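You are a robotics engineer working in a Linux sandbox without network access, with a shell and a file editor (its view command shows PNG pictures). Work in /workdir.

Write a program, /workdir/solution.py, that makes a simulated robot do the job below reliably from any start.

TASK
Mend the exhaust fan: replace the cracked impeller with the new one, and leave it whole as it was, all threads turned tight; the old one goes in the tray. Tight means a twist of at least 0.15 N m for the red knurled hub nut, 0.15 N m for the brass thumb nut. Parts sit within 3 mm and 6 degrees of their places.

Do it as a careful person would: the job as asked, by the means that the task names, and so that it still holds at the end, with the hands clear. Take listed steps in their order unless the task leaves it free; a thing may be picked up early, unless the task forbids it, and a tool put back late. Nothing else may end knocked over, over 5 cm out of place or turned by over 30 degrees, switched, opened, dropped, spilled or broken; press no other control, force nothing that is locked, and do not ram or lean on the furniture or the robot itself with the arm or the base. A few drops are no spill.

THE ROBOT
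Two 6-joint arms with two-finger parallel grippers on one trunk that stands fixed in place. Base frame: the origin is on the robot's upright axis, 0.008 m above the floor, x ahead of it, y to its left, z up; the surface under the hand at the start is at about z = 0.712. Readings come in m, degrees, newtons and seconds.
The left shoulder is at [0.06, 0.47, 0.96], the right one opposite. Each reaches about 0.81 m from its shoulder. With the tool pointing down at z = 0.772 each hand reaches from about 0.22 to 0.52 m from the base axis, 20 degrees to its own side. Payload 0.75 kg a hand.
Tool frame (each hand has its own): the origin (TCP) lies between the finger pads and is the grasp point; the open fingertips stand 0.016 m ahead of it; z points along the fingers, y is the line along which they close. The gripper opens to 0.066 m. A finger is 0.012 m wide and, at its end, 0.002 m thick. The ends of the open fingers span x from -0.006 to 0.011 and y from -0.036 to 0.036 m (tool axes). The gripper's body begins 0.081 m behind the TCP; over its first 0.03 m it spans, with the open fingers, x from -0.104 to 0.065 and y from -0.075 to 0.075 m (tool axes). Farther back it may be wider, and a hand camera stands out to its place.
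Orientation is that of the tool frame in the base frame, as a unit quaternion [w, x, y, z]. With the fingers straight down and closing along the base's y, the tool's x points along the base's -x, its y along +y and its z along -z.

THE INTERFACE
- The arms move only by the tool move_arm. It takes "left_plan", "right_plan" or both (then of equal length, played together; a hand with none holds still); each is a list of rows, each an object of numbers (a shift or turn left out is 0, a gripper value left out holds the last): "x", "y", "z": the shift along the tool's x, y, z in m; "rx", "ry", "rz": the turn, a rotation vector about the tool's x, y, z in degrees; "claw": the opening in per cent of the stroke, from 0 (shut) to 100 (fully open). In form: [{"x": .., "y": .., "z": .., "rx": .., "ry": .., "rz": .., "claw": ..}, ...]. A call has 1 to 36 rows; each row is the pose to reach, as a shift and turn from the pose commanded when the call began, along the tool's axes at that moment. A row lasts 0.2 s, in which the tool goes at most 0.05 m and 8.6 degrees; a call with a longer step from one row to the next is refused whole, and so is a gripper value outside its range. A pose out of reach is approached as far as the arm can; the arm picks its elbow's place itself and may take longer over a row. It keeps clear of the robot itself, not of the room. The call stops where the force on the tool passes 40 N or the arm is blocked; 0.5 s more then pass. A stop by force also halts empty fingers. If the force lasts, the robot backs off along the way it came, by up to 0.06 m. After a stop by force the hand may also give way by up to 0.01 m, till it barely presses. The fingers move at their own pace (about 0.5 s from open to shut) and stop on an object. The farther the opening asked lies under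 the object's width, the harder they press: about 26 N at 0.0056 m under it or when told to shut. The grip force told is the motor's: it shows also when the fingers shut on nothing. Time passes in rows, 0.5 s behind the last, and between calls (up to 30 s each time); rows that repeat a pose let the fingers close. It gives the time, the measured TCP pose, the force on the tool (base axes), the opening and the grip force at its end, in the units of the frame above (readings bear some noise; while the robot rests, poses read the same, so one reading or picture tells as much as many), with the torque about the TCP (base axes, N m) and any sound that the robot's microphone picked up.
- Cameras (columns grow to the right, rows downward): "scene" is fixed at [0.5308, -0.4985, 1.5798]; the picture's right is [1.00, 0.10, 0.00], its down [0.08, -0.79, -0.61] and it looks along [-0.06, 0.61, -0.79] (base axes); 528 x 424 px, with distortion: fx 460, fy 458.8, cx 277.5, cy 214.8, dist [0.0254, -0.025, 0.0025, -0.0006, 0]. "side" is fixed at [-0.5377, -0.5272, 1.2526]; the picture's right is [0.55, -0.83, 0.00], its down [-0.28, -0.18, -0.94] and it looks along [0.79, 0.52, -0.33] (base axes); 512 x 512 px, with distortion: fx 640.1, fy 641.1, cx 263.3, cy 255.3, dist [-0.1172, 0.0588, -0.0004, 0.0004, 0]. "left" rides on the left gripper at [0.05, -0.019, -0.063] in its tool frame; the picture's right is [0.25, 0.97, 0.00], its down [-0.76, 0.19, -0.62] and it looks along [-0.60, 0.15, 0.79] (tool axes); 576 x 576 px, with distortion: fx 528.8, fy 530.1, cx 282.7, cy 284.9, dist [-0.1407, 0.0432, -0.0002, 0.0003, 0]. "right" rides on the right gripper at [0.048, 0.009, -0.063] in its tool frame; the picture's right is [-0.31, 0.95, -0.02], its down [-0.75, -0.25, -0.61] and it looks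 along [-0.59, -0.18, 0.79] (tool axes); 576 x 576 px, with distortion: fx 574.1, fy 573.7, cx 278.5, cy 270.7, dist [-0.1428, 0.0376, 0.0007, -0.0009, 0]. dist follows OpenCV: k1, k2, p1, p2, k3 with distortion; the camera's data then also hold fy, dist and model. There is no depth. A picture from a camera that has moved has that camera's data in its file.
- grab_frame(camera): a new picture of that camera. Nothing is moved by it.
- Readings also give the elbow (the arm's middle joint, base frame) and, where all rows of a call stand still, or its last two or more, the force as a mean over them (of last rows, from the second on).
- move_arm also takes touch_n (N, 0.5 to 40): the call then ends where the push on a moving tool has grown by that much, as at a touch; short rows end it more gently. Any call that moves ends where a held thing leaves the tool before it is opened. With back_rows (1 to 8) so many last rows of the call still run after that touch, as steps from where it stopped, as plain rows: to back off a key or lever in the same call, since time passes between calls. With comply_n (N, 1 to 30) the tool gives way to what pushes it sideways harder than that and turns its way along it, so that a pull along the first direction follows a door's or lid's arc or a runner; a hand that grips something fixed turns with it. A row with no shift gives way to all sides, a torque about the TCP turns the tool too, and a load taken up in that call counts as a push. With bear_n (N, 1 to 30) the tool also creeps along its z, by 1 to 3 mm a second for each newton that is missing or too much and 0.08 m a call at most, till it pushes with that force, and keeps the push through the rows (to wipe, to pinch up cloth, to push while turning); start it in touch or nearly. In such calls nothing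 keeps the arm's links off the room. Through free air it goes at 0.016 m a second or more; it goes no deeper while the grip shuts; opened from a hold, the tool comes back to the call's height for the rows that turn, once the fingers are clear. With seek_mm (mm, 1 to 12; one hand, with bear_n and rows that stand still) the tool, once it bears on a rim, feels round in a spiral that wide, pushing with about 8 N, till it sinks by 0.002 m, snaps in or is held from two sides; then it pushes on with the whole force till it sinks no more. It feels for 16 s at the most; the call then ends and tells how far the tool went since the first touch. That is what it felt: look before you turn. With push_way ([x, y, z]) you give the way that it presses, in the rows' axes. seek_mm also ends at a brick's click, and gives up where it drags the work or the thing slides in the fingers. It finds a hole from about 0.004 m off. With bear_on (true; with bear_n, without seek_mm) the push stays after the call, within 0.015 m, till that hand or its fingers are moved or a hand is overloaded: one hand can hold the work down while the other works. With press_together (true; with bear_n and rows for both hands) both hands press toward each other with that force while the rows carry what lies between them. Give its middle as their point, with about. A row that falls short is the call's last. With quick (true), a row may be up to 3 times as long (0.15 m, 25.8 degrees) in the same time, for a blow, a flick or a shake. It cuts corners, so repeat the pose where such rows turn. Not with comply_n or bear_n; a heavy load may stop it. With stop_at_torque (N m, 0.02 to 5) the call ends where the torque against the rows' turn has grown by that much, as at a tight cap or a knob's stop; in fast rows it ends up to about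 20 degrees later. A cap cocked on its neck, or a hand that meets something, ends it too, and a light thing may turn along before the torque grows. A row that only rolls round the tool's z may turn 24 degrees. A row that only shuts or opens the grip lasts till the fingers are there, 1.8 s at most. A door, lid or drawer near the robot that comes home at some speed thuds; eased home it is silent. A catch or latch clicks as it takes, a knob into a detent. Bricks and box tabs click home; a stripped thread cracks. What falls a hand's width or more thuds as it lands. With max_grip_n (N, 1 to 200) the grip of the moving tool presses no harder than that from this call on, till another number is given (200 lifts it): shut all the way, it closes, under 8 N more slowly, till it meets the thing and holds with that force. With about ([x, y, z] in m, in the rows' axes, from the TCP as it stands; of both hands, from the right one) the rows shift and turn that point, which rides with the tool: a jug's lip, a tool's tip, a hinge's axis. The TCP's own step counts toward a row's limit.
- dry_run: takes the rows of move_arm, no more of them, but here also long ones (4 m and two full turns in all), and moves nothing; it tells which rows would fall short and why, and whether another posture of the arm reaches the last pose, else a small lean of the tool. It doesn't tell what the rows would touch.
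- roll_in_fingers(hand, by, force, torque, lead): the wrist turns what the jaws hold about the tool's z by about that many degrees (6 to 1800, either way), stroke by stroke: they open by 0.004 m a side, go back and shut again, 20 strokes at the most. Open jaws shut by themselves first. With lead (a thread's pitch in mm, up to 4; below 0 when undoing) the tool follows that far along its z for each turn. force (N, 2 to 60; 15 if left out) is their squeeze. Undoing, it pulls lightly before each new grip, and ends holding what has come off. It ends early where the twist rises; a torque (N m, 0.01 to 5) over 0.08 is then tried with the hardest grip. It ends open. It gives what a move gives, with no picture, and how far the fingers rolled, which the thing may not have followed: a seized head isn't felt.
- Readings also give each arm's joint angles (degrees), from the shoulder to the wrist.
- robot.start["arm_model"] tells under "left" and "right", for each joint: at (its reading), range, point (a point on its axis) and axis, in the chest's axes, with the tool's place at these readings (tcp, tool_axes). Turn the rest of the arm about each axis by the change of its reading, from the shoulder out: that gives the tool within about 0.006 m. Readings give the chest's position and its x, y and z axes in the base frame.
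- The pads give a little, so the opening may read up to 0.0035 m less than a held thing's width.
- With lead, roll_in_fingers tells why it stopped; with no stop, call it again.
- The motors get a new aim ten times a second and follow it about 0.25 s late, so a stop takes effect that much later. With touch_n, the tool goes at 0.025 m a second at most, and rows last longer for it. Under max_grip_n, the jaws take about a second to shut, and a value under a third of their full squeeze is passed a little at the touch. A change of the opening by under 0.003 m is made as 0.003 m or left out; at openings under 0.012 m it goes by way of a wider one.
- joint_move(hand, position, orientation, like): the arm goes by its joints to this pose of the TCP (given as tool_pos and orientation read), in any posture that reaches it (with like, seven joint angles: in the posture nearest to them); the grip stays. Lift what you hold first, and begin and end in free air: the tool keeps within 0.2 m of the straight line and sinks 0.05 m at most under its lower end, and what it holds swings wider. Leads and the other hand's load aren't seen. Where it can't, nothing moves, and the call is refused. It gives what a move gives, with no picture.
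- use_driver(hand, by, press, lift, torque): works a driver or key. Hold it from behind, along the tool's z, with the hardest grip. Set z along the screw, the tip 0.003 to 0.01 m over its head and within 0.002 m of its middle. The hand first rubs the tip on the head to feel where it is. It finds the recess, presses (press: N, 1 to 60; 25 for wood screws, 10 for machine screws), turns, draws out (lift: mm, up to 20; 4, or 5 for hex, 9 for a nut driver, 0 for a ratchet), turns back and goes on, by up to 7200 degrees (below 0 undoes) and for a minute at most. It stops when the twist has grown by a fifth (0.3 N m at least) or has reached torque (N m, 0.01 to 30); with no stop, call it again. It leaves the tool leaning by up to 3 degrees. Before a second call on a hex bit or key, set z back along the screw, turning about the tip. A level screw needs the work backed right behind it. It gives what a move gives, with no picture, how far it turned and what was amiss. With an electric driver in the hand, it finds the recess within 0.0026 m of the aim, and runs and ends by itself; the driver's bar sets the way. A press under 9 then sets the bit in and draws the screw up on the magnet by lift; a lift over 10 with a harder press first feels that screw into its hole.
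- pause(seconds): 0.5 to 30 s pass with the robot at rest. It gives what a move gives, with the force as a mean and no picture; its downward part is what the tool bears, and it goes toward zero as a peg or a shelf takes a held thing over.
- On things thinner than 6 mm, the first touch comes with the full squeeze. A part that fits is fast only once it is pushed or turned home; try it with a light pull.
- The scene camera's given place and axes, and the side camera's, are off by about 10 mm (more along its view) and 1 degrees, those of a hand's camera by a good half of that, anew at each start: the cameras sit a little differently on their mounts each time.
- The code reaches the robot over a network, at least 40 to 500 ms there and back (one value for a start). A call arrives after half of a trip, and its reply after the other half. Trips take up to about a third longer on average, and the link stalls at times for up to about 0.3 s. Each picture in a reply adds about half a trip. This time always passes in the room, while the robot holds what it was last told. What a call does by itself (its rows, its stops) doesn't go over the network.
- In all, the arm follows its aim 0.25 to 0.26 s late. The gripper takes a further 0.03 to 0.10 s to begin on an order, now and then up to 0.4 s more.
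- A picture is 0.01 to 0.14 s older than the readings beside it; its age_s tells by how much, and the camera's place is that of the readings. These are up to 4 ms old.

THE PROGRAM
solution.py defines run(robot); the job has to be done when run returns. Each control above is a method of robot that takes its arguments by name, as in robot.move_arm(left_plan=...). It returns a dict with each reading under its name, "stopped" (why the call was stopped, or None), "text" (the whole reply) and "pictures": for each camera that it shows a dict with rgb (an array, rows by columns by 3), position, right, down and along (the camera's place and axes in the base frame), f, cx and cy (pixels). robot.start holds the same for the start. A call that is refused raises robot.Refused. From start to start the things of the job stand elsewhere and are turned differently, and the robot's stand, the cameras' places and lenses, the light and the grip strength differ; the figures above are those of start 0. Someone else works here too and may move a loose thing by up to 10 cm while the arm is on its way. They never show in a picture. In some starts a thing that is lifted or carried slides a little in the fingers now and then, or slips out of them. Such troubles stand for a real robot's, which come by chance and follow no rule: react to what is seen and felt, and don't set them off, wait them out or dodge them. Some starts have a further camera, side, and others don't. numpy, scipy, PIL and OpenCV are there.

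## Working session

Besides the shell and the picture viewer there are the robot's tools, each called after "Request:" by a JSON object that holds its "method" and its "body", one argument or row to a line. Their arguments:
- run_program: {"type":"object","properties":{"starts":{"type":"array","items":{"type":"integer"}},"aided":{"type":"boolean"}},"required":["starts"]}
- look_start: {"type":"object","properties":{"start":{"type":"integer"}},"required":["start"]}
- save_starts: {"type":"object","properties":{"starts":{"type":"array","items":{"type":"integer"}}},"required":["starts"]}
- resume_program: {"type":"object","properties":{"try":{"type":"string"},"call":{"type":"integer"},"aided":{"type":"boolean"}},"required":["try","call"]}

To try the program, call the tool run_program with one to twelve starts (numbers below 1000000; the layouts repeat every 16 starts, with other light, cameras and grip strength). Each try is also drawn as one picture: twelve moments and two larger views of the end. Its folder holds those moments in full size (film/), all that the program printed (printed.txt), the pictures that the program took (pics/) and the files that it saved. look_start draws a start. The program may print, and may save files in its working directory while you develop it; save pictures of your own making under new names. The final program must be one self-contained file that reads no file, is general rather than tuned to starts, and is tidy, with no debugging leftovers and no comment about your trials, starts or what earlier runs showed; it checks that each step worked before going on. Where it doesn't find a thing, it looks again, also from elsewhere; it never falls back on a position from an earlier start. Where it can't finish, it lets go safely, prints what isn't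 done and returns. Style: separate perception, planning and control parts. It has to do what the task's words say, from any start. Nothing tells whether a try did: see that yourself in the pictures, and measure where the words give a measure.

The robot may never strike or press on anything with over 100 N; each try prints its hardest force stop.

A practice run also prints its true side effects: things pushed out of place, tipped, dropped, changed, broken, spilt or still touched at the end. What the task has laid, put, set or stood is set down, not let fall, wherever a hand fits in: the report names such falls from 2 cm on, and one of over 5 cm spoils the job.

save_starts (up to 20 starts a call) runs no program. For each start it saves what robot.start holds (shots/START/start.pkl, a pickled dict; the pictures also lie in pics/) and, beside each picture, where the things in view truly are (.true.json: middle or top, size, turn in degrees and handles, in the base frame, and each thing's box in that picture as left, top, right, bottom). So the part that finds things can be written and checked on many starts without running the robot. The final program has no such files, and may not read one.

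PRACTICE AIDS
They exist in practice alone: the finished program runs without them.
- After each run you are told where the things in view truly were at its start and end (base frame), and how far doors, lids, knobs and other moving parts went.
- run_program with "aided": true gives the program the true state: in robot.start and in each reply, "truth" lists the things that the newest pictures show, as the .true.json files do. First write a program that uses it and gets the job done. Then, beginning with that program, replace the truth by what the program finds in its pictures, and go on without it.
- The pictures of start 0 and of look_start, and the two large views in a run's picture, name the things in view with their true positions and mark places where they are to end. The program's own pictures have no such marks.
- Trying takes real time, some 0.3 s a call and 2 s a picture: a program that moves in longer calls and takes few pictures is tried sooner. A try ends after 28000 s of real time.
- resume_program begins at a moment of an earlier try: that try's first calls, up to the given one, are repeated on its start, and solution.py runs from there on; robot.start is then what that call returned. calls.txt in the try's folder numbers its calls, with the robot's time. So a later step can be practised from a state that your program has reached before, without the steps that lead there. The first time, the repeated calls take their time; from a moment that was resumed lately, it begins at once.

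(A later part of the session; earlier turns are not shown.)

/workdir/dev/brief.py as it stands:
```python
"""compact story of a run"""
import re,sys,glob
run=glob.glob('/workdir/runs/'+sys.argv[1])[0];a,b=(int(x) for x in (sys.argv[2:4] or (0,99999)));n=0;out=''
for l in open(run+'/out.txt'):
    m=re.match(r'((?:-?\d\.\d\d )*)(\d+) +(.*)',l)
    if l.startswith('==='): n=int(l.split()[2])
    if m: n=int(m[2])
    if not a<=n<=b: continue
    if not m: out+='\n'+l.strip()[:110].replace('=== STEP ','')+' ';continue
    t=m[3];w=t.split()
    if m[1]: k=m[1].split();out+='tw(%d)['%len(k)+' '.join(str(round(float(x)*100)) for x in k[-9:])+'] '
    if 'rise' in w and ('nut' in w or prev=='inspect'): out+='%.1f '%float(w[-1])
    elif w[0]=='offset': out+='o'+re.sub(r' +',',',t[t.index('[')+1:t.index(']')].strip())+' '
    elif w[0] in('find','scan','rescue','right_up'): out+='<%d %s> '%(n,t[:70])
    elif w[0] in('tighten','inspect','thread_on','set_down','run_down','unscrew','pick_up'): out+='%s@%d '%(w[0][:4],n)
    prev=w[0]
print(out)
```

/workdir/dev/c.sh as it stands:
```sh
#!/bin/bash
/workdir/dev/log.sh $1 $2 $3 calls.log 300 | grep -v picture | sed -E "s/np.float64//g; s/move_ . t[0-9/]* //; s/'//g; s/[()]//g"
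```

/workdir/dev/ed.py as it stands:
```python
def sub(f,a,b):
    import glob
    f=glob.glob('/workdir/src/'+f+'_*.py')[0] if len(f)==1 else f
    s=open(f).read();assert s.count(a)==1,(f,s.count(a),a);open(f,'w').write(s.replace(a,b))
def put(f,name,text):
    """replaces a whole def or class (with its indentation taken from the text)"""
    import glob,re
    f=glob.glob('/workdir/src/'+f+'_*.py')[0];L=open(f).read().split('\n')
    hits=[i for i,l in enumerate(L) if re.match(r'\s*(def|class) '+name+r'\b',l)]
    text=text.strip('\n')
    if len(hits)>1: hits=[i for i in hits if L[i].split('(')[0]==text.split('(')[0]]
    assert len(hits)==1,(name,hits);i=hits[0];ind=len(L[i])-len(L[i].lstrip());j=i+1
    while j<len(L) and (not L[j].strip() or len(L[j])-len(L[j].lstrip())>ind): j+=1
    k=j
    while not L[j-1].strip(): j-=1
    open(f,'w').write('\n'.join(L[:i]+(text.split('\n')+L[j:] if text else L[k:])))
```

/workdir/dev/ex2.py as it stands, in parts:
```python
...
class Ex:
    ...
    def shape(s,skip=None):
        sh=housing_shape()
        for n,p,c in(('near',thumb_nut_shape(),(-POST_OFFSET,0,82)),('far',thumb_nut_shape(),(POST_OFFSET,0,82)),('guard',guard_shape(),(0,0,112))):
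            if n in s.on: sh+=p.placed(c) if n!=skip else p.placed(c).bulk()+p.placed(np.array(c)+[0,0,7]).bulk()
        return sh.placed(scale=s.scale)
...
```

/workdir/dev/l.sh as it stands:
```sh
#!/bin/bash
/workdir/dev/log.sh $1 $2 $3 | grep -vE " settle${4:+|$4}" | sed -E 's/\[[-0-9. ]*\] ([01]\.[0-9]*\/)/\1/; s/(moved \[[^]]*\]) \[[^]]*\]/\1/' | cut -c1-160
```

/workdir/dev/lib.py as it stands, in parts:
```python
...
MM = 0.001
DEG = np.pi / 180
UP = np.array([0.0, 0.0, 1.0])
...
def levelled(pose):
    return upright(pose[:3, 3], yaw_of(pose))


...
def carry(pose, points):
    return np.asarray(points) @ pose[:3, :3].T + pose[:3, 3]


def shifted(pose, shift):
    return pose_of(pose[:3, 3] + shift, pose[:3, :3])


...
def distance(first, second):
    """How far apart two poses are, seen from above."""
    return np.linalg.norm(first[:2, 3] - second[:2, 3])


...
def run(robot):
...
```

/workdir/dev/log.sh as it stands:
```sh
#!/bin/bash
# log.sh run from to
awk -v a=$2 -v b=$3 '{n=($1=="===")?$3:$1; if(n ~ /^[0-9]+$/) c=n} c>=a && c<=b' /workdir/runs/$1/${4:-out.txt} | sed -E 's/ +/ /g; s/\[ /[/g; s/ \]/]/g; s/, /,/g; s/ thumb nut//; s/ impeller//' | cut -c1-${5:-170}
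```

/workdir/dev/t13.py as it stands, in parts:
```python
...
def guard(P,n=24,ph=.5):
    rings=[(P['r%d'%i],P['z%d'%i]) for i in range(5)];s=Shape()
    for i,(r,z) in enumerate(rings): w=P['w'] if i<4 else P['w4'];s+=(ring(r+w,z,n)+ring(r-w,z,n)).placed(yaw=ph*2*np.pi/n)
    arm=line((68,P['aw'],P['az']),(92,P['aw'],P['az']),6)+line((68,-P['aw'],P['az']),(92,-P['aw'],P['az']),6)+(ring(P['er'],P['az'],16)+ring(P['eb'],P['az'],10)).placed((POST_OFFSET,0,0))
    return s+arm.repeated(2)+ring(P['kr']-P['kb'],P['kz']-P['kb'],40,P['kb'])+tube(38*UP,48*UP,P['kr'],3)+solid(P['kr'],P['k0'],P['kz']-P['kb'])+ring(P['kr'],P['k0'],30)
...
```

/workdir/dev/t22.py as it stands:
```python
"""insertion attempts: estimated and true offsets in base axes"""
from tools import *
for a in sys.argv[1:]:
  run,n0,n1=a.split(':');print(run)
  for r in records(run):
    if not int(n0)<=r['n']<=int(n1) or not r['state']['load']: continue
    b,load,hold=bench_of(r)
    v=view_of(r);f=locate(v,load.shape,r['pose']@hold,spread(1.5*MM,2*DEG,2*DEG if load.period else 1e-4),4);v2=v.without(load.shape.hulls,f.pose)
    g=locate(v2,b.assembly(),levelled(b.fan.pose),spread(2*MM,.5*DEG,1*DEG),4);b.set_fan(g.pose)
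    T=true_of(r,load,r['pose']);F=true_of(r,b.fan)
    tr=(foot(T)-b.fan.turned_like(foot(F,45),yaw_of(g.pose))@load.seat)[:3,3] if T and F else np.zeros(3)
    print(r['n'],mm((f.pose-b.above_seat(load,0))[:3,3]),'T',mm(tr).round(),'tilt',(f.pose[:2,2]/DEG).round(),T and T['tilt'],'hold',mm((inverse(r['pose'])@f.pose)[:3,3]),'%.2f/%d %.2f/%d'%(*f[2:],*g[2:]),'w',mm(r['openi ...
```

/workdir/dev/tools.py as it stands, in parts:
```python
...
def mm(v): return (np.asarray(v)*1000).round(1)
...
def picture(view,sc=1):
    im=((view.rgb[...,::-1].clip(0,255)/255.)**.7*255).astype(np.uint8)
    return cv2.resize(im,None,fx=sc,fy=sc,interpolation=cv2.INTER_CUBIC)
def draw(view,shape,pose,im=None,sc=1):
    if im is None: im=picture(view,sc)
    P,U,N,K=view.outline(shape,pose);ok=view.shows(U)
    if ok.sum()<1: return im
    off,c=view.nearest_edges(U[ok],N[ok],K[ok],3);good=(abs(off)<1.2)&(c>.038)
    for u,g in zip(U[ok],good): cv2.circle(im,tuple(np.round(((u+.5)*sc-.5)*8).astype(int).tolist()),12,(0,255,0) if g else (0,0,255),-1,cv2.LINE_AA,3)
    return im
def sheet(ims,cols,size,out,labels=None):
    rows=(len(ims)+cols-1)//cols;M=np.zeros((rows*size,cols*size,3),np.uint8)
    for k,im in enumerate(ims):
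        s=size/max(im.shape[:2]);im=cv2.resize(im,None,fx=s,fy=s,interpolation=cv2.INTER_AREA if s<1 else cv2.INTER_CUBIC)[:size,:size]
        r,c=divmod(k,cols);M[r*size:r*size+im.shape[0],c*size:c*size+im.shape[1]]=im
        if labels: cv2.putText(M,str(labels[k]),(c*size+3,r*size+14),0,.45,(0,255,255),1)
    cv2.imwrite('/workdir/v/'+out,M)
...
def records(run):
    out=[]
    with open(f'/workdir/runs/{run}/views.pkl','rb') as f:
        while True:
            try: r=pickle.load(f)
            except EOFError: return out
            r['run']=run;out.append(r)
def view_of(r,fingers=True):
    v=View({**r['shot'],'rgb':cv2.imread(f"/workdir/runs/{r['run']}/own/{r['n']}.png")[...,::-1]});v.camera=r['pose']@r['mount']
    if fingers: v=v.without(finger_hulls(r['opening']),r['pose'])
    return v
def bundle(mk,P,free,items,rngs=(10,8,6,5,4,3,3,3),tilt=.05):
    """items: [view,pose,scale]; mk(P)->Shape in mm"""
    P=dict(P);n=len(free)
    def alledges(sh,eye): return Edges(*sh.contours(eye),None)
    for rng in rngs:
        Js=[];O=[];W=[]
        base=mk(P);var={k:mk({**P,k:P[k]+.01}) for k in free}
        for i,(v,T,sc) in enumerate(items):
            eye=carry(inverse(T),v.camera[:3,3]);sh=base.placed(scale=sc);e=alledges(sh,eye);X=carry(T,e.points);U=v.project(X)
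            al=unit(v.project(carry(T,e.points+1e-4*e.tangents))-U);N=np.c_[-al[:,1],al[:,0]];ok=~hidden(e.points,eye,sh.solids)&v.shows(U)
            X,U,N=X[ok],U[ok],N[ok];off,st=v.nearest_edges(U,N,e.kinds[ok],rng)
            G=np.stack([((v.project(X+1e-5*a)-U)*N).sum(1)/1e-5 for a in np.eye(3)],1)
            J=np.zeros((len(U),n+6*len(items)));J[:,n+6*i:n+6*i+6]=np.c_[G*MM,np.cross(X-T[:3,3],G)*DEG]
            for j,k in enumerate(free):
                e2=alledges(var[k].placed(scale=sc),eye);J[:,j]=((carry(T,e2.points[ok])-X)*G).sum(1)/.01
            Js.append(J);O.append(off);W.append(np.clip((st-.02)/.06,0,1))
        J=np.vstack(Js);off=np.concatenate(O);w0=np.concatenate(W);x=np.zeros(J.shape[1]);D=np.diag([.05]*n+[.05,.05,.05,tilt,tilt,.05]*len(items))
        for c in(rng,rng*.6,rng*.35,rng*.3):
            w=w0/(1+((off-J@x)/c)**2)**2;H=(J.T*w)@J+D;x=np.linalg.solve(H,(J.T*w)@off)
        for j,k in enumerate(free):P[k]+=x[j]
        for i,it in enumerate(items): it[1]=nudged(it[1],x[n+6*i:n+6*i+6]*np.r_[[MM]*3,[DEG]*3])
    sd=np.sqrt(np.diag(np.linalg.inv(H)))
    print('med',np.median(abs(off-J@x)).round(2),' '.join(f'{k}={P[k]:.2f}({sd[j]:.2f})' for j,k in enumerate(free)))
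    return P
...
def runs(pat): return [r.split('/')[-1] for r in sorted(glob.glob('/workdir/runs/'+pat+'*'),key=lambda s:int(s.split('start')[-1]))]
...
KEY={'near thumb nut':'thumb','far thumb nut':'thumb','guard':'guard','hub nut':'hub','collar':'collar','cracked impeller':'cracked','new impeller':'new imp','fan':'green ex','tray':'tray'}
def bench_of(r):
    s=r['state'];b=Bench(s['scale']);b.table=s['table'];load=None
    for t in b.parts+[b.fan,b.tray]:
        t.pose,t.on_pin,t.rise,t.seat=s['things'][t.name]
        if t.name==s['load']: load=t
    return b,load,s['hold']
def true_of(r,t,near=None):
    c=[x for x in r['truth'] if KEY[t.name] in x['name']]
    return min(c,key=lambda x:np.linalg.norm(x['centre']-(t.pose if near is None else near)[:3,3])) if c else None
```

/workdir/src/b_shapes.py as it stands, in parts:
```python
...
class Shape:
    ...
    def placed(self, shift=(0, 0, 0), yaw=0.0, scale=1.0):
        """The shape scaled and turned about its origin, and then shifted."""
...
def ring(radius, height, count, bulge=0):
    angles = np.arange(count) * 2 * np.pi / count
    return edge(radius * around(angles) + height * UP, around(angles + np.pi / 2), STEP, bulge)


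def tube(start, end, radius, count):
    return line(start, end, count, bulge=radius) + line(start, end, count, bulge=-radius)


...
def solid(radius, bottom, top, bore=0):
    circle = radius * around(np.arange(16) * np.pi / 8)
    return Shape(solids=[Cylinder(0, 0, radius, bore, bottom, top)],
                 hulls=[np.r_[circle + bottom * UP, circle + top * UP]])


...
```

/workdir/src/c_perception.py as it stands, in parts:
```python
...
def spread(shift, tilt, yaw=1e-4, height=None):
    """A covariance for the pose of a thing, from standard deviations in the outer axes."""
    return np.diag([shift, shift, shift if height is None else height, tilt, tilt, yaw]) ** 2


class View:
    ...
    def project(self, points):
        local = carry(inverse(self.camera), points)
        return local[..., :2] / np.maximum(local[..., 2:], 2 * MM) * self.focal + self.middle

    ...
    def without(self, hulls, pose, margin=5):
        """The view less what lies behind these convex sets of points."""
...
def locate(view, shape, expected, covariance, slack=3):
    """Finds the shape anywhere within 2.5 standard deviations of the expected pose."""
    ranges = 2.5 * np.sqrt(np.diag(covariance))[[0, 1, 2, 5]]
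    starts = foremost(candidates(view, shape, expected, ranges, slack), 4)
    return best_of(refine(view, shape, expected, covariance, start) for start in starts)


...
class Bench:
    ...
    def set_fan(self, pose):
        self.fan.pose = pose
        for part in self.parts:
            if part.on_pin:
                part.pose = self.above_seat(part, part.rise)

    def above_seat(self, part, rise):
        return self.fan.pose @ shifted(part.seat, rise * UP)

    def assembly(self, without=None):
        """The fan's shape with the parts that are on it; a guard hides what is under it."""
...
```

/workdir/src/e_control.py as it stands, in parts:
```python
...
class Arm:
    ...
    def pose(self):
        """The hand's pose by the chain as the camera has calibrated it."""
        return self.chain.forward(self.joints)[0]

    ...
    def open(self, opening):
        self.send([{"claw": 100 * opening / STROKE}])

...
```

```bash
cd /workdir && bash dev/c.sh 022_start0 483 521 | cut -c1-150; bash dev/l.sh 022_start0 483 521 | cut -c1-150
```

```text
484 7 {x: 2.8,y: -1.0,z: 11.1,rx: -1.9,ry: -3.4,rz: -11.8} [489.4 226.5 819.7] j7 14.0 F [0.9,0.2,-1.3] Tz 0.02 w 23.2 18.5 
486 7 {z: 4.9,rz: 12.0} [490.4 224.1 817.8] j7 2.9 F [1.5,-0.1,-1.2] Tz 0.0 w 23.2 18.1 
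487 6 {z: 1.3} [490.6 224.5 816.1] j7 2.5 F [3.4,-1.6,-0.5] Tz 0.05 w 23.2 17.9 
488 6 {} [490.3 224.6 815.3] j7 2.5 F [1.2,-0.2,-0.8] Tz -0.02 w 23.2 18.4 
489 6 {} [489. 225.9 815.6] j7 2.5 F [-2.6,1.3,-0.3] Tz 0.01 w 23.2 18.1 
490 6 {} [489.6 225.3 815.4] j7 2.5 F [-2.5,1.4,0.5] Tz 0.0 w 23.2 18.6 
491 7 {z: 9.6} [491.7 224.7 813.1] j7 2.5 F [-1.1,0.0,6.6] Tz 0.05 w 23.2 18.5 
493 7 {z: -14.8,rz: -12.0} [490.3 225.7 818.5] j7 14.1 F [-0.7,0.3,-1.5] Tz 0.01 w 23.2 17.6 
495 7 {z: 4.6,rz: 12.0} [491.6 224.6 816.8] j7 2.5 F [0.8,-0.8,-0.9] Tz 0.0 w 23.2 17.7 
496 6 {} [490.1 225.8 815.3] j7 2.8 F [-3.1,1.2,-1.8] Tz -0.03 w 23.2 18.3 
497 6 {} [490.7 224.9 816.] j7 2.8 F [-0.6,1.4,-0.1] Tz 0.05 w 23.2 18.4 
498 7 {z: 10.0} [492.5 223.9 812.9] j7 1.9 F [-0.2,-0.5,10.2] Tz -0.06 w 23.2 18.0 
500 7 {x: -1.2,z: -14.8,rz: -11.9} [490.2 225.5 817.9] j7 14.9 F [3.8,-2.6,-0.7] Tz 0.03 w 23.2 17.8 
502 7 {y: -1.6,z: 4.0,rz: 11.9} [489.8 222.7 815.3] j7 3.8 F [0.3,0.7,-1.3] Tz 0.01 w 23.2 18.2 
503 6 {} [489.9 222.9 815.3] j7 3.8 F [-1.0,0.6,-0.6] Tz 0.01 w 23.2 18.1 
504 6 {} [490.2 223.6 815.4] j7 3.8 F [-0.5,1.3,-0.6] Tz 0.01 w 23.2 18.1 
505 7 {z: 9.7} [491.9 222.9 813.] j7 3.8 F [-2.9,-0.6,11.2] Tz 0.05 w 23.2 18.2 
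507 7 {y: 2.4,z: -14.6,rz: -12.1} [489.6 224.9 817.7] j7 15.2 F [-0.8,1.0,-0.9] Tz 0.03 w 23.2 18.0 
509 7 {z: 4.3,rz: 12.0} [491.6 225.4 816.6] j7 3.1 F [0.2,-0.3,-1.0] Tz 0.02 w 23.2 17.9 
510 6 {} [491.7 225.3 816.5] j7 3.2 F [-1.3,0.0,-0.2] Tz 0.0 w 23.2 17.8 
511 6 {} [490.3 225.2 814.8] j7 3.3 F [-1.7,0.7,-1.0] Tz -0.02 w 23.2 18.2 
512 7 {z: 9.5} [492.3 224.2 813.2] j7 3.1 F [-5.4,2.8,1.8] Tz -0.02 w 23.2 17.8 
514 7 {x: -1.6,z: -15.2,rz: -12.0} [490.8 224.2 817.9] j7 14.8 F [1.8,-0.7,-1.0] Tz -0.01 w 23.2 18.4 
516 7 {x: 1.8,z: 4.2,rz: 12.0} [488.6 225.3 814.1] j7 3.5 F [-0.5,0.7,-2.4] Tz -0.01 w 23.2 18.2 
517 6 {} [489.2 224.9 814.8] j7 3.5 F [-1.2,1.7,-1.1] Tz -0.01 w 23.2 18.0 
518 7 {z: 9.4} [490.6 222.8 812.7] j7 3.9 F [-0.9,0.0,10.1] Tz 0.03 w 23.2 17.5 
520 7 {x: -2.0,y: 2.2,z: -14.4,rz: -12.0} [489.4 224.5 818.3] j7 15.3 F [2.5,-1.0,-0.6] Tz 0.0 w 23.2 18.1 
483 held [0.4 -0.4 -0.] 0.73/27 w23.2 F[1.3 -1. -0.7] T[493,227,812] y-7 t0
483 see fan [0.1 0.2 -0.3] 0.78/173 T[490,227,712] y-118 t0
483 offset [2.4 29.8] travel 9.6
485 held [-0.2 -0.1 0.2] 0.78/28 w23.2 F[0.9 0.2 -1.3] T[490,229,799] y5 t4
485 see fan [-0. 0. 0.4] 0.75/131 T[490,227,712] y-118 t0
485 offset [1.2 17.6] travel 9.6
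491 moved [1.6 -0.6 7.3] F [-1.1 0. 6.6]
492 held [0. 0. 0.] 0.74/26 w23.2 F[-1.1 0. 6.6] T[492,227,792] y-8 t5
492 see fan [-0.6 0. -0.2] 0.76/129 T[490,227,712] y-118 t0
492 offset [2.3 11.2] travel 9.6
494 held [-0.1 0. 0.1] 0.73/27 w23.2 F[-0.7 0.3 -1.5] T[490,229,798] y5 t3
494 see fan [1.5 -0.9 -0.1] 0.75/127 T[490,227,712] y-118 t0
494 offset [1.3 16.8] travel 9.6
498 moved [2. -1. 7.5] F [-0.2 -0.5 10.2]
499 held [-0.3 0.1 0.2] 0.68/26 w23.2 F[-0.2 -0.5 10.2] T[493,226,792] y-8 t4
499 see fan [-1.3 0.7 0.] 0.75/127 T[490,227,712] y-118 t0
499 offset [2.6 11.3] travel 9.6
501 held [-0. -0.1 -0.] 0.82/31 w23.2 F[3.8 -2.6 -0.7] T[491,228,797] y4 t3
501 see fan [0.1 0. 0.3] 0.74/123 T[490,227,712] y-118 t0
501 offset [0.5 16.1] travel 9.6
505 moved [1.7 -0.8 7.5] F [-2.9 -0.6 11.2]
506 held [-0.1 0.1 0.1] 0.76/28 w23.2 F[-2.9 -0.6 11.2] T[492,226,792] y-8 t5
506 see fan [0.2 0.1 -0.1] 0.74/123 T[490,227,712] y-118 t0
506 offset [2.4 11.3] travel 9.6
508 held [0.1 -0. -0.1] 0.76/29 w23.2 F[-0.8 1. -0.9] T[490,228,797] y5 t4
508 see fan [-0.3 -0.1 -0.1] 0.72/120 T[490,227,712] y-118 t0
508 offset [0.4 16.1] travel 9.6
512 moved [1.8 -1.2 7.9] F [-5.4 2.8 1.8]
513 held [0. 0. 0.1] 0.73/27 w23.2 F[-5.4 2.8 1.8] T[493,227,792] y-8 t4
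513 see fan [0.4 0.1 0.3] 0.75/121 T[490,227,712] y-118 t0
513 offset [2.1 11.3] travel 9.6
515 held [-0.1 0. -0.] 0.71/27 w23.2 F[1.8 -0.7 -1.] T[491,227,797] y5 t3
515 see fan [0.2 -0.3 -0.1] 0.75/129 T[490,227,712] y-118 t0
515 offset [0.7 16.1] travel 9.6
518 moved [1.5 -1.4 7.2] F [-0.9 0. 10.1]
519 held [-0.1 0. 0.1] 0.82/31 w23.2 F[-0.9 0. 10.1] T[491,225,792] y-8 t5
519 see fan [-0.3 0.6 -0.3] 0.74/125 T[490,227,712] y-118 t0
519 offset [2.1 11.2] travel 9.6
521 held [0.1 -0. -0.2] 0.76/29 w23.2 F[2.5 -1. -0.6] T[490,227,798] y5 t4
521 see fan [-0.3 0.2 0.2] 0.75/128 T[490,227,712] y-118 t0
521 offset [1. 16.5] travel 9.6
```

```bash
cd /workdir/dev && cat > t24.py <<'E'
"""close-ups of the hub nut, plain and with the model"""
from tools import *
ims=[];lab=[]
for a in sys.argv[1:]:
  run,*ns=a.split(':')
  for r in records(run):
    if str(r['n']) not in ns: continue
    b,load,hold=bench_of(r);v=view_of(r);p=b.hub_nut
    f=locate(v,p.shape,r['pose']@hold if load else p.pose,spread(1.5*MM,.3*DEG),4)
    u=np.int32(v.project(carry(f.pose,8*MM*UP))*2)
    for im in (picture(v,2),draw(v,p.shape,f.pose,sc=2)):
        ims.append(im[max(u[1]-220,0):u[1]+220,max(u[0]-220,0):u[0]+220]);lab.append('%s %d %.2f/%d'%(run[-3:],r['n'],*f[2:]))
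sheet(ims[::2]+ims[1::2],len(ims)//2,440,'a.png',lab[::2]+lab[1::2])
E
python t24.py 022_start0:483 022_start4:453 022_start15:502 && echo ok; bash l.sh 022_start15 490 505 2>/dev/null | head -20 | cut -c1-120
```

```text
ok
=== STEP 490 fit the hub nut (992s)
490 pick_up l hub nut -20 0
490 approach l hub nut -20 0
492 see hub nut [-0.4 -0.1 0.3] 0.95/73 T[384,347,724] y36 t0
494 see hub nut [0.4 -0.1 -0.6] 0.82/58 T[384,347,724] y36 t0
496 see hub nut [0.2 -0. -0.4] 0.82/56 T[384,347,724] y36 t0
496 take l hub nut -20 0
498 thread_on l hub nut
500 held [0.5 0.7 -0.3] 0.85/35 w23.8 F[-1.4 0.7 -0.8] T[414,165,824] y15 t0
500 see fan [-0.1 0.2 -0.1] 0.74/186 T[414,162,724] y-90 t0
500 offset [2.7 30.4] travel 9.4
502 held [-0.2 0.1 0.1] 0.88/37 w23.8 F[0.8 -0.4 -0.1] T[415,161,812] y27 t3
502 see fan [0.1 -0.5 -0.2] 0.80/159 T[414,162,724] y-90 t0
502 offset [1.9 18.7] travel 9.4
```

View /workdir/v/a.png

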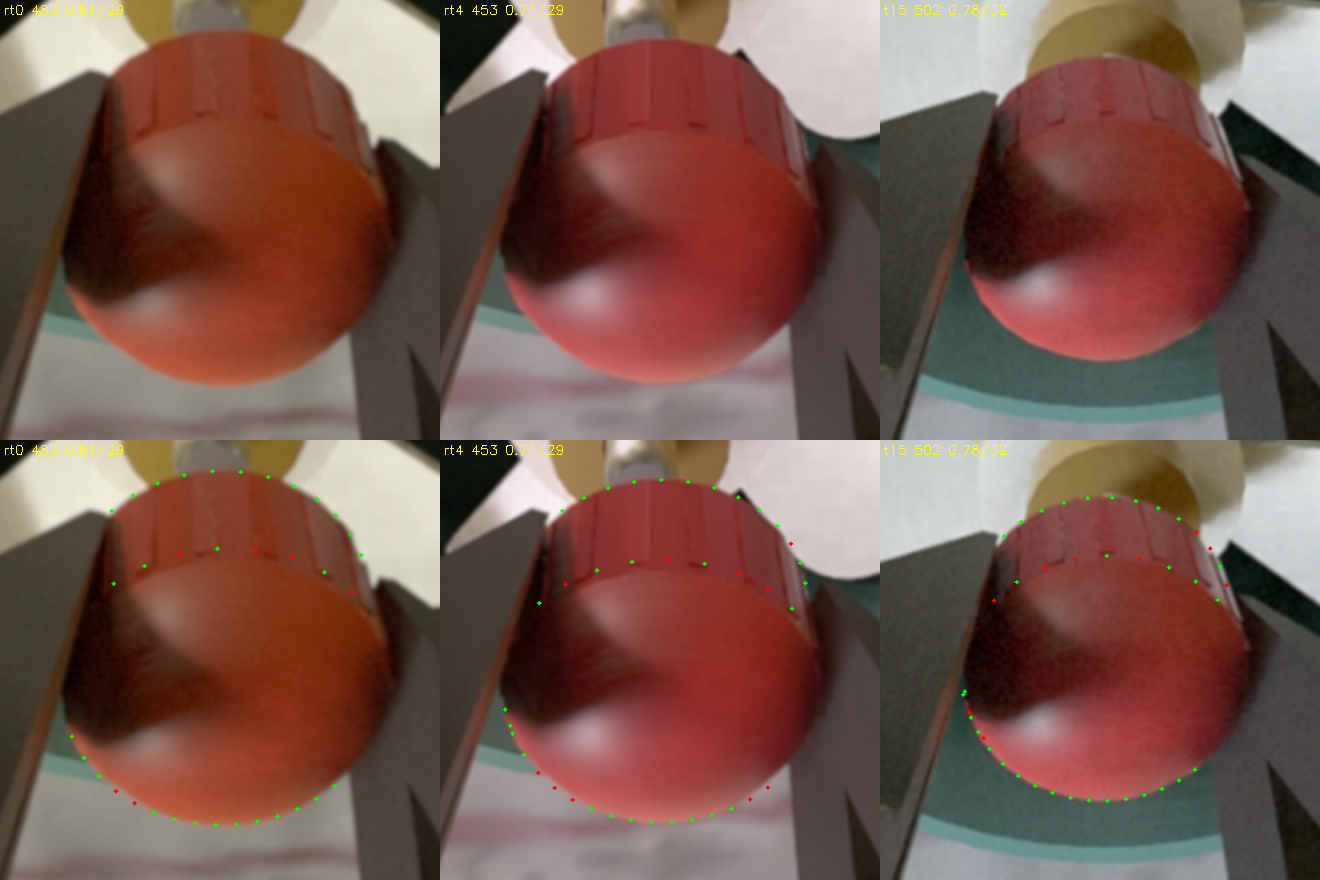

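```bash
cd /workdir/dev && cat > t25.py <<'E'
"""collect views with a nut on its pin, with the fan fitted in the same picture"""
from tools import *
out={'hub':[],'thumb':[]}
for run in runs('022'):
  cnt={}
  for r in records(run):
    if not r['state'] or r['state']['load'] or r['side']!='left': continue
    b,load,hold=bench_of(r)
    for p in (b.hub_nut,b.near_nut,b.far_nut):
      if p.on_pin and distance(p.pose,r['pose'])<.006 and r['pose'][2,3]-p.pose[2,3]<.06 and not (p is b.hub_nut and b.guard.on_pin):
        cnt[p.name]=cnt.get(p.name,0)+1
        if cnt[p.name]%2 and p is b.hub_nut: continue
        v=view_of(r);v2=v.without(p.shape.hulls,p.pose,12)
        g=locate(v2,b.assembly(p),levelled(b.fan.pose),spread(2.5*MM,.5*DEG,1.5*DEG),4)
        if g.share<.7 or g.count<110: continue
        b.set_fan(g.pose)
        f=locate(v,p.shape,p.pose,spread(2*MM,.1*DEG),4)
        T=true_of(r,p,r['pose'])
        out[KEY[p.name]].append(dict(r={k:r[k] for k in('run','n','shot','pose','mount','opening')},pin=b.above_seat(p,0),fit=f.pose,scale=b.scale,g=g[2:],T=T))
  print(run,{k:len(v) for k,v in out.items()},flush=True)
pickle.dump(out,open('/tmp/onpin.pkl','wb'))
E
time python t25.py | tail -1
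cat > t26.py <<'E'
from tools import *
D=pickle.load(open('/tmp/onpin.pkl','rb'))
for k,L in D.items():
  by={}
  for d in L:
    o=d['r']['pose'][:3,:3].T@((d['fit']-d['pin'])[:3,3]*(1,1,0));by.setdefault(d['r']['run'],[]).append(np.r_[o[:2],d['scale'],np.array(d['T']['size'])/d['scale']/1000])
  for r,v in by.items(): print(k,r,len(v),mm(np.mean(v,0)),mm(np.std(v,0))[:2])
E
python t26.py
```

```text
022_start15 {'hub': 71, 'thumb': 88}
hub 022_start0 2 [ 0.2 -0.1  1.  26.5 26.5 20.4] [0.2 0.2]
hub 022_start1 7 [-0.1  0.1  1.  26.6 26.6 20.4] [0.2 0.2]
hub 022_start3 6 [ 0.  -0.   1.  26.  26.  19.8] [0.1 0.1]
hub 022_start4 6 [ 0.3 -0.1  1.  25.6 25.6 20.5] [0.2 0.1]
hub 022_start5 3 [-0.  -0.   1.  26.2 26.2 19.9] [0.3 0.1]
hub 022_start6 8 [ 0.1 -0.   1.  25.8 25.8 20.6] [0.1 0.1]
hub 022_start9 9 [-0.3 -0.   0.9 26.5 26.5 20.1] [0.3 0.2]
hub 022_start13 10 [ 0.1 -0.   0.9 26.6 26.6 20.2] [0.1 0.1]
hub 022_start14 10 [-0.   0.   0.9 25.6 25.6 20.2] [0.2 0.1]
hub 022_start15 10 [-0.   0.   1.  26.1 26.1 19.8] [0.2 0.1]
thumb 022_start1 2 [ 0.5  0.2  1.  26.6 26.6 17.4] [0.6 0. ]
thumb 022_start3 1 [-0.5 -0.   1.  26.  26.  16.7] [0. 0.]
thumb 022_start5 8 [-0.6  0.   1.  26.2 26.2 16.7] [0.2 0.2]
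thumb 022_start6 14 [-0.5  0.   1.  25.8 25.8 17.5] [0.2 0.1]
thumb 022_start9 19 [-0.6  0.1  0.9 26.5 26.5 17. ] [0.2 0.1]
thumb 022_start13 24 [-0.4  0.1  0.9 26.6 26.6 17. ] [0.3 0.1]
thumb 022_start14 10 [-0.4  0.4  0.9 25.6 25.6 17. ] [0.1 0.2]
thumb 022_start15 10 [-0.6  0.3  1.  26.1 26.1 16.7] [0.2 0.1]
real	1m12.068s
user	1m10.831s
sys	0m2.780s
```

```bash
cd /workdir/dev && python - <<'E'
import sys;sys.path.insert(0,'.')
from ed import *
sub('/workdir/dev/tools.py',"tilt=.05):","tilt=.05,side=.05):")
sub('/workdir/dev/tools.py',"[.05,.05,.05,tilt,tilt,.05]","[side,side,.05,tilt,tilt,.05]")
E
cat > t27.py <<'E'
from tools import *
D=pickle.load(open('/tmp/onpin.pkl','rb'))
def items(k): return [[view_of(d['r']),shifted(d['pin'],(d['fit']-d['pin'])[2,3]*UP),d['scale']] for d in D[k]]
def hub(P): return ring(P['r0'],0,48)+ring(P['r1'],P['h1'],48)+tube(2*UP,11*UP,P['rt'],6)+ring(P['R'],P['hz'],60,bulge=P['b'])+solid(min(P['r0'],P['r1']),0,P['h1'])+solid(11,0,16.5)+solid(7,0,19)
P=dict(r0=13,r1=13,h1=13,rt=13.3,R=8.6,hz=13,b=4.4)
it=items('hub');P=bundle(hub,P,list(P),it,rngs=(6,5,4,3,3,3),tilt=1e5,side=1e5)
P=dict(P,r0=13,r1=13);P=bundle(hub,P,['h1','rt','R','hz','b'],it,rngs=(4,3,3,3),tilt=1e5,side=1e5)
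ims=[]
for v,T,sc in it[::12]:
    u=np.int32(v.project(carry(T,8*MM*UP))*2);ims.append(draw(v,hub(P).placed(scale=sc),T,sc=2)[max(u[1]-220,0):u[1]+220,max(u[0]-220,0):u[0]+220])
print('z',[round((T-d['pin'])[2,3]*1000,1) for (v,T,sc),d in zip(it,D['hub'])])
def th(P): return ring(P['r0'],6,48)+ring(P['r1'],P['h1'],48)+tube(8*UP,15*UP,P['rt'],6)+ring(P['rb'],P['h1'],16)+solid(min(P['r0'],P['r1']),6,P['h1'])+solid(7,0,6)
P=dict(r0=12.95,r1=12.95,h1=17,rt=12.95,rb=3.22)
it=items('thumb');P=bundle(th,P,list(P),it,rngs=(6,5,4,3,3,3),tilt=1e5,side=1e5)
for v,T,sc in it[::30]:
    u=np.int32(v.project(carry(T,10*MM*UP))*2);ims.append(draw(v,th(P).placed(scale=sc),T,sc=2)[max(u[1]-220,0):u[1]+220,max(u[0]-220,0):u[0]+220])
sheet(ims,3,400,'a.png')
E
python t27.py
```

```text
med 0.55 r0=13.05(0.01) r1=13.04(0.01) h1=13.97(0.04) rt=13.33(0.01) R=6.00(0.10) hz=11.29(0.05) b=7.39(0.10)
med 0.55 h1=14.10(0.02) rt=13.33(0.01) R=4.74(0.10) hz=10.88(0.04) b=8.70(0.10)
z [np.float64(7.0), np.float64(7.3), np.float64(-0.4), np.float64(1.0), np.float64(3.1), np.float64(5.3), np.float64(7.6), np.float64(8.6), np.float64(-0.1), np.float64(-0.4), np.float64(1.0), np.float64(3.1), np.float64(5.4), np.float64(7.5), np.float64(8.5), np.float64(-0.3), np.float64(0.9), np.float64(3.1), np.float64(5.3), np.float64(7.5), np.float64(8.1), np.float64(7.6), np.float64(7.0), np.float64(5.7), np.float64(-0.3), np.float64(0.7), np.float64(3.0), np.float64(5.2), np.float64(6.2), np.float64(3.9), np.float64(1.7), np.float64(-0.8), np.float64(-0.3), np.float64(0.9), np.float64(3.0), np.float64(5.2), np.float64(6.6), np.float64(6.5), np.float64(4.4), np.float64(2.3), np.float64(0.0), np.float64(-0.3), np.float64(0.9), np.float64(3.1), np.float64(5.3), np.float64(6.6), np.float64(6.3), np.float64(5.3), np.float64(3.2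), np.float64(1.0), np.float64(-0.0), np.float64(-0.5), np.float64(0.7), np.float64(2.9), np.float64(5.1), np.float64(6.5), np.float64(5.9), np.float64(5.5), np.float64(3.4), np.float64(1.5), np.float64(-0.8), np.float64(-0.5), np.float64(0.9), np.float64(3.0), np.float64(5.3), np.float64(5.9), np.float64(5.8), np.float64(5.2), np.float64(3.0), np.float64(0.8), np.float64(-1.0)]
med 0.53 r0=12.94(0.01) r1=12.81(0.00) h1=16.66(0.04) rt=13.11(0.01) rb=3.23(0.01)
```

View /workdir/v/a.png

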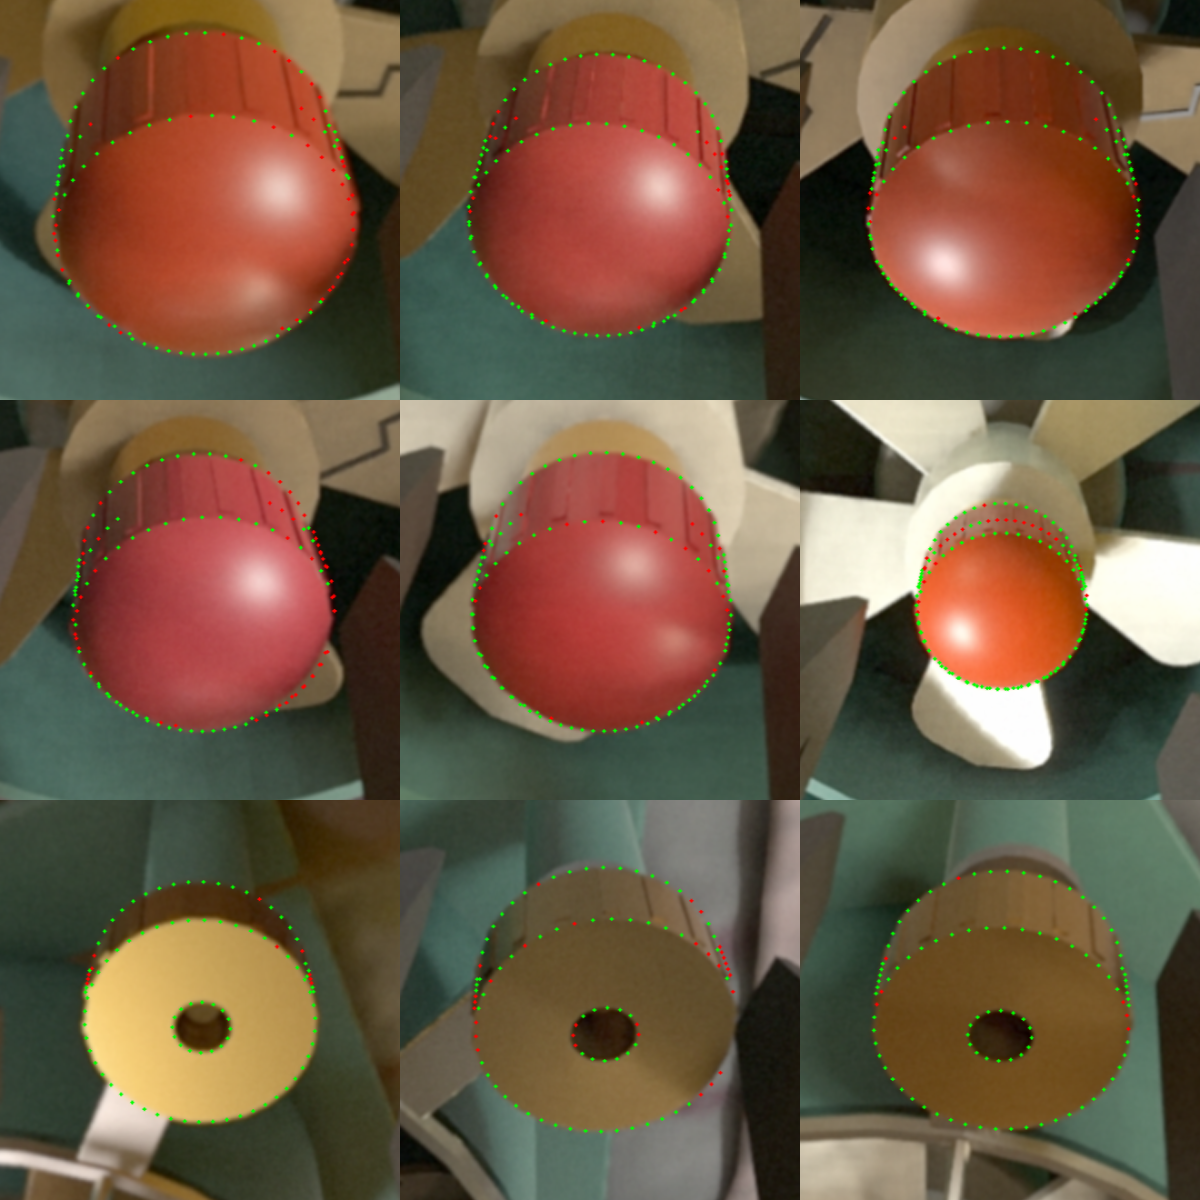

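```bash
cd /workdir && bash dev/l.sh 022_start3 172 200 | cut -c1-130; echo; bash dev/l.sh 022_start5 742 760 | cut -c1-130;  bash dev/c.sh 022_start5 750 757 | cut -c1-260; echo; bash dev/l.sh 022_start14 868 880 | cut -c1-130;  bash dev/c.sh 022_start14 874 879 | cut -c1-260
```

```text
173 see far [-1.7 -1.1 0.1] 0.83/63 T[506,125,784] y57 t0 rise 4.14
176 see far [0.1 -0. 0.4] 0.92/70 T[506,125,784] y57 t0 rise 4.58
176 take l far 111
181 moved [-2.6 1.1 -10.7] F [0.2 -0.3 -7.]
182 held [0.4 -0.5 0.5] 0.98/48 w23.8 F[0.2 -0.3 -7.] T[504,126,787] y68 t1
182 see fan [-5.7 -1.6 -0.7] 0.90/93 T[447,204,717] y-99 t1
182 offset [0.2 7.2] travel 11.3
183 moved [-1.9 -0.9 0.3] F [-4.8 2.4 1.5]
183 let_go l
Setback: the far is not free.
187 approach l far -37
190 see fan [0.2 0.8 -0.2] 0.80/133 T[446,204,717] y-99 t0
192 see far [-0.3 0.2 1.] 0.89/68 T[503,126,784] y42 t0 rise 5.10
194 see far [-0. -0.2 0.] 0.89/68 T[503,126,784] y42 t0 rise 5.11
194 unscrew l far
196 see far [-0.2 0.2 -0.3] 0.93/71 T[503,126,784] y42 t0 rise 4.77
198 press [2.4 0.5 13.5]

745 see far [-0.2 0.6 -0.9] 0.87/65 T[527,193,774] y-171 t0 rise 1.50
748 press [1.6 -1.1 4.2]
753 see far [-0.5 1.8 -0.6] 0.86/65 T[526,195,774] y-17 t0 rise 0.86
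755 press [-2.6 1.1 2.7]
Setback: stopped in row 5 (left hand): the held thing left the tool; the commanded pose is now the measured one.
758 moved [0.3 0.1 10.3] F [-2.3 1.8 -1.3]
759 approach l far 120
750 2 {x: 3.4,z: -11.6,ry: 1.2} [525.2 193.1 795.1] j7 -165.5 F [-3.9,2.4,-0.8] Tz -0.04 w 24.3 8.7 
751 1 {claw: 55.8} [525.2 193.1 795.1] j7 -165.1 F [-3.69,2.22,-0.84] Tz -0.01 w 36.3 0.1 
752 15 {rz: -331.2} [525.5 193.4 794.8] j7 165.3 F [-0.9,1.9,-1.1] Tz 0.03 w 36.3 0.0 
754 1 {claw: 0} {max_grip_n: 9} [525.4 193.5 794.8] j7 166.0 F [0.14,-0.15,-0.58] Tz 0.07 w 22.8 9.0 
755 2 {x: -3.9,z: 13.0} [525.5 193.4 794.7] j7 166.0 F [-2.6,1.1,2.7] Tz 0.06 w 22.8 9.3 
756 5 {rz: 98.3} [522.1 188.7 793.] j7 68.3 F [-3.3,1.3,0.4] Tz -0.01 w 8.4 0.1 [stopped in row 5 left hand: the held thing left the tool; the commanded pose is now the measured one]
757 1 {claw: 66.7} [521.9 188.8 793.] j7 68.3 F [-2.58,1.22,-0.04] Tz 0.02 w 43.8 0.0 

868 see guard [-0.1 0.5 0.1] 0.80/191 T[442,192,777] y-45 t0 rise -0.61
868 see fan [-0.2 0.4 -0.5] 1.00/72 T[441,192,720] y-90 t0
=== STEP 869 fit the far (1679s)
869 pick_up l far -19 0
869 approach l far -19 0
871 see far [-0.3 0.2 0.4] 0.96/73 T[486,314,720] y-130 t0
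873 see far [0.4 -0.2 -0.3] 0.96/73 T[486,314,720] y-130 t0
875 see far [-0.1 -0.1 -0.3] 0.89/68 T[486,314,720] y-130 t0
875 take l far -19 0
877 thread_on l far
Setback: stopped in row 5 (left hand): the held thing left the tool; the commanded pose is now the measured one.
880 moved [0.2 0.1 6.6] F [1.6 -1.1 -1.3]
874 9 {z: 28.6} [487. 315.2 743.2] j7 2.3 F [-1.2,0.5,-0.2] Tz 0.0 w 38.4 0.0 
876 1 {claw: 0} {max_grip_n: 20} [487. 315.2 743.2] j7 2.3 F [-1.85,0.76,-0.06] Tz 0.01 w 22.1 18.2 
877 7 {z: -14.6} [486.1 315.6 753.6] j7 2.4 F [2.8,0.0,-1.3] Tz -0.03 w 22.1 17.5 
878 25 {x: -63.4,y: -162.3,z: -88.7,rx: -1.2,ry: 1.6,rz: -119.3} [483.8 315.7 833.9] j7 2.3 F [1.3,-0.7,0.2] Tz 0.02 w 0.0 1.2 [stopped in row 5 left hand: the held thing left the tool; the commanded pose is now the measured one]
879 1 {claw: 66.7} [483.8 315.7 833.9] j7 2.3 F [1.08,-0.14,0.29] Tz -0.01 w 43.7 0.0 
```

```bash
cd /workdir && python dev/brief.py 022_start3 40 330 | cut -c1-400; bash dev/l.sh 022_start14 878 1000 | grep -v "see\|settle\|press" | cut -c1-130 | head -50; bash dev/l.sh 022_start14 878 890 | cut -c1-120
```

```text
<41 scan new impeller [350.3  19.6 720.2] 0.99/146> <41 scan new impeller [351.1  19.1 722.1] 0.97/136> <41 scan new impeller [351.6  18.8 724.5] 1.00/157> <41 scan new impeller [351.9  19.1 723.9] 0.99/142> <41 scan tray [895.7 440.2 722.6] 0.66/93> <41 scan tray [ 357.1 -137.1  722.6] 0.88/121> <41 scan tray [ 351.6 -140.   722.6] 0.79/111> 
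42 get the right hand's bearings (131s) 
57 bring the fan within reach (159s) 
58 take off the near thumb nut (160s) -0.6 -0.8 unsc@64 -0.9 0.1 1.3 2.0 2.8 3.4 4.5 4.7 4.9 5.1 o1.1,19.5 set_@119 
127 take off the far thumb nut (339s) 1.2 0.9 unsc@133 0.8 1.6 2.4 4.3 4.1 4.1 4.6 o0.2,7.2 
Setback: the far thumb nut is not free. 5.1 5.1 unsc@194 4.8 5.5 6.4 6.5 6.5 6.5 o0.7,17. set_@229 
237 take off the guard (580s) o0.4,13. o0.3,24.3 set_@248 
256 see how the impeller sits (617s) 
259 take off the hub nut (622s) 0.9 0.5 unsc@265 0.6 2.0 3.1 3.9 5.2 5.8 7.1 8.3 8.9 8.9 9.2 o0.9,25.3 set_@328 
880 moved [0.2 0.1 6.6] F [1.6 -1.1 -1.3]
881 find l far
883 scan far 0.96/74
883 pick_up l far -20 0
883 approach l far -20 0
889 take l far -20 0
891 thread_on l far
894 held [0.3 -0.5 -1.3] 0.91/42 w21.9 F[-1.2 1.4 -0.7] T[436,339,720] y6 t0
894 offset [0.6 30.2] travel 11.1
896 held [-0.1 -0. -0.] 0.96/44 w21.9 F[-4. 3.7 -1.6] T[436,339,720] y6 t0
896 offset [2.4 21.] travel 11.1
899 moved [-0.3 -0.3 0.7] F [3.1 -2.8 2.8]
900 held [0.1 -0. -0.] 0.96/44 w21.9 F[3.1 -2.8 2.8] T[436,339,720] y6 t0
900 offset [0.3 5.4] travel 11.1
900 let_go l
901 run_down l far
960 tighten l far
0.03 0.07 0.05 0.01 0.06 0.01 0.03 0.03 0.02 0.02 0.09 0.22 0.28 0.33 0.37 980 inspect l far
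Setback: the far does not sit home.
984 approach l far 114
990 run_down l far
992 tighten l far
0.29 0.18 0.20 0.13 -0.07 0.09 0.24 0.30 1005 inspect l far
880 moved [0.2 0.1 6.6] F [1.6 -1.1 -1.3]
881 find l far
883 scan far 0.96/74
883 pick_up l far -20 0
883 approach l far -20 0
885 see far [0.1 -0.1 1.2] 0.96/73 T[480,316,720] y-132 t0
887 see far [-0.3 -0. -0.2] 0.95/72 T[480,316,720] y-132 t0
889 see far [0. 0. -0.1] 0.92/70 T[480,316,720] y-132 t0
889 take l far -20 0
```

```bash
cd /workdir/dev && python t22.py 022_start6:500:570 2>&1 | cut -c1-130; cd ..; bash dev/l.sh 022_start6 500 530 | cut -c1-130
```

```text
022_start6
511 [-0.3 -0.2 35.9] T [ 0. -1. 36.] tilt [-0. -1.] 1 hold [ 1.9 -0.1 55.6] 0.85/145 0.67/85 w 29.5
513 [ 0.2 -1.6 24.1] T [ 0. -2. 25.] tilt [-0. -0.] 0 hold [ 1.8 -0.  55.5] 0.84/142 0.75/82 w 29.5
517 [ 2.2 -0.1 14.5] T [ 3.  0. 15.] tilt [0. 0.] 0 hold [ 2.5 -0.1 55.3] 0.83/139 0.79/73 w 29.5
519 [ 1.1  0.5 21.8] T [ 1.  0. 23.] tilt [-1. -1.] 0 hold [ 2.3  0.5 55.5] 0.70/118 0.71/84 w 29.5
522 [ 0.1 -0.7 14.6] T [ 1. -1. 14.] tilt [1. 1.] 1 hold [ 2.8 -0.  55. ] 0.83/137 0.82/86 w 29.5
524 [ 0.7 -0.  24.1] T [ 1.  0. 25.] tilt [0. 0.] 0 hold [ 2.8 -0.  55. ] 0.81/136 0.78/90 w 29.5
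531 [ 2.8 -1.6 14.4] T [ 3. -2. 15.] tilt [0. 0.] 0 hold [ 3.1 -0.2 54.8] 0.86/142 0.84/87 w 29.5
533 [ 0.3 -0.  21.6] T [ 1.  0. 22.] tilt [0. 0.] 0 hold [ 3.  -0.2 54.7] 0.84/139 0.75/80 w 29.5
537 [ 3.4 -0.9 14.4] T [ 4. -1. 15.] tilt [0. 0.] 0 hold [ 3.5 -0.4 54.5] 0.84/138 0.83/84 w 29.5
539 [ 1.2  0.4 22. ] T [ 2.  0. 23.] tilt [0. 0.] 0 hold [ 3.3 -0.4 54.5] 0.84/139 0.76/85 w 29.7
543 [-0.2 -1.9 14.5] T [ 0. -2. 15.] tilt [-0. -0.] 0 hold [ 3.5 -0.4 54.1] 0.85/141 0.85/80 w 29.7
545 [-0.9  0.5 23.9] T [-1.  0. 25.] tilt [ 0. -0.] 0 hold [ 3.5 -0.4 54.1] 0.84/138 0.76/92 w 29.7
551 [ 3.2 -1.2 14.3] T [ 4. -2. 15.] tilt [0. 0.] 0 hold [ 4.3 -0.6 53.6] 0.85/137 0.83/83 w 29.7
553 [ 0.3  0.5 24.5] T [ 1.  0. 25.] tilt [0. 0.] 0 hold [ 4.2 -0.5 53.6] 0.85/138 0.74/84 w 29.7
557 [ 2.   0.5 14.4] T [ 2.  0. 15.] tilt [-0.  0.] 0 hold [ 4.5 -0.5 53.3] 0.85/136 0.86/84 w 29.7
559 [-0.6  0.2 24.3] T [ 0.  0. 25.] tilt [ 0. -0.] 0 hold [ 4.5 -0.5 53.3] 0.83/133 0.75/86 w 29.7
563 [ 1.5 -1.9 14.5] T [ 2. -2. 15.] tilt [-0. -0.] 0 hold [ 4.6 -0.4 53.2] 0.87/139 0.76/80 w 29.7
565 [ 0.1  1.1 23.4] T [ 1.  1. 24.] tilt [ 0. -0.] 0 hold [ 4.6 -0.4 53.2] 0.83/133 0.72/81 w 29.7
568 [ 2.9 -1.  14.4] T [ 3. -2. 15.] tilt [-0. -0.] 0 hold [ 4.8 -0.4 53. ] 0.85/134 0.81/83 w 29.7
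570 [-0.3 -1.1 24.4] T [ 0. -2. 25.] tilt [ 0. -0.] 0 hold [ 4.7 -0.4 53. ] 0.85/134 0.83/91 w 29.7
=== STEP 500 fit the guard (1074s)
500 pick_up l guard -30 0
500 approach l guard -30 0
502 see guard [0.4 -0.1 -0.3] 0.88/203 T[427,621,724] y-31 t0
504 see guard [0.1 -0.1 0.] 0.87/194 T[427,621,724] y-31 t0
506 see guard [-0.2 -0. -0.3] 0.84/165 T[427,621,724] y-31 t0
506 take l guard -30 0
509 thread_on l guard
511 held [-0.1 -0. 0.3] 0.85/145 w29.5 F[-0.5 0.8 -0.6] T[350,311,820] y-36 t1
511 see fan [0.5 0.4 0.1] 0.67/85 T[350,312,725] y-85 t0
511 offset [0.4 35.9] travel 15.3
513 held [0. 0. 0.] 0.84/142 w29.5 F[-0.8 -0.2 -1.7] T[350,310,809] y-36 t0
513 see fan [0.4 -0.1 -0.2] 0.75/82 T[350,312,725] y-85 t0
513 offset [1.7 24.1] travel 15.3
516 moved [2.3 -0.1 5.] F [-1.5 1. 12.2]
517 held [-0.6 0.3 0.3] 0.83/139 w29.5 F[-1.5 1. 12.2] T[353,312,799] y-36 t0
517 see fan [-0.1 0.2 0.] 0.79/73 T[350,312,725] y-85 t0
517 offset [2.2 14.5] travel 15.3
519 held [0.5 0.4 -0.2] 0.70/118 w29.5 F[0.7 -0.1 -1.3] T[351,312,807] y-36 t0
519 see fan [-0.3 -0.3 0.2] 0.71/85 T[350,312,725] y-85 t0
519 offset [1.2 21.8] travel 15.3
521 moved [1.2 -0.7 4.7] F [-2.4 2.2 11.]
522 held [-0.7 -0.2 0.5] 0.83/137 w29.5 F[-2.4 2.2 11.] T[351,311,798] y-36 t1
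522 see fan [0.4 -0.2 -0.1] 0.82/86 T[350,312,725] y-85 t0
522 offset [0.8 14.6] travel 15.3
524 held [-0. 0. 0.] 0.81/136 w29.5 F[3.1 -0.5 -1.2] T[351,312,809] y-36 t0
524 see fan [-0.4 0.4 0.] 0.77/89 T[350,312,725] y-85 t0
524 offset [0.6 24.1] travel 15.3
530 moved [2.6 -0.5 4.7] F [-2.6 1.4 12.9]
```

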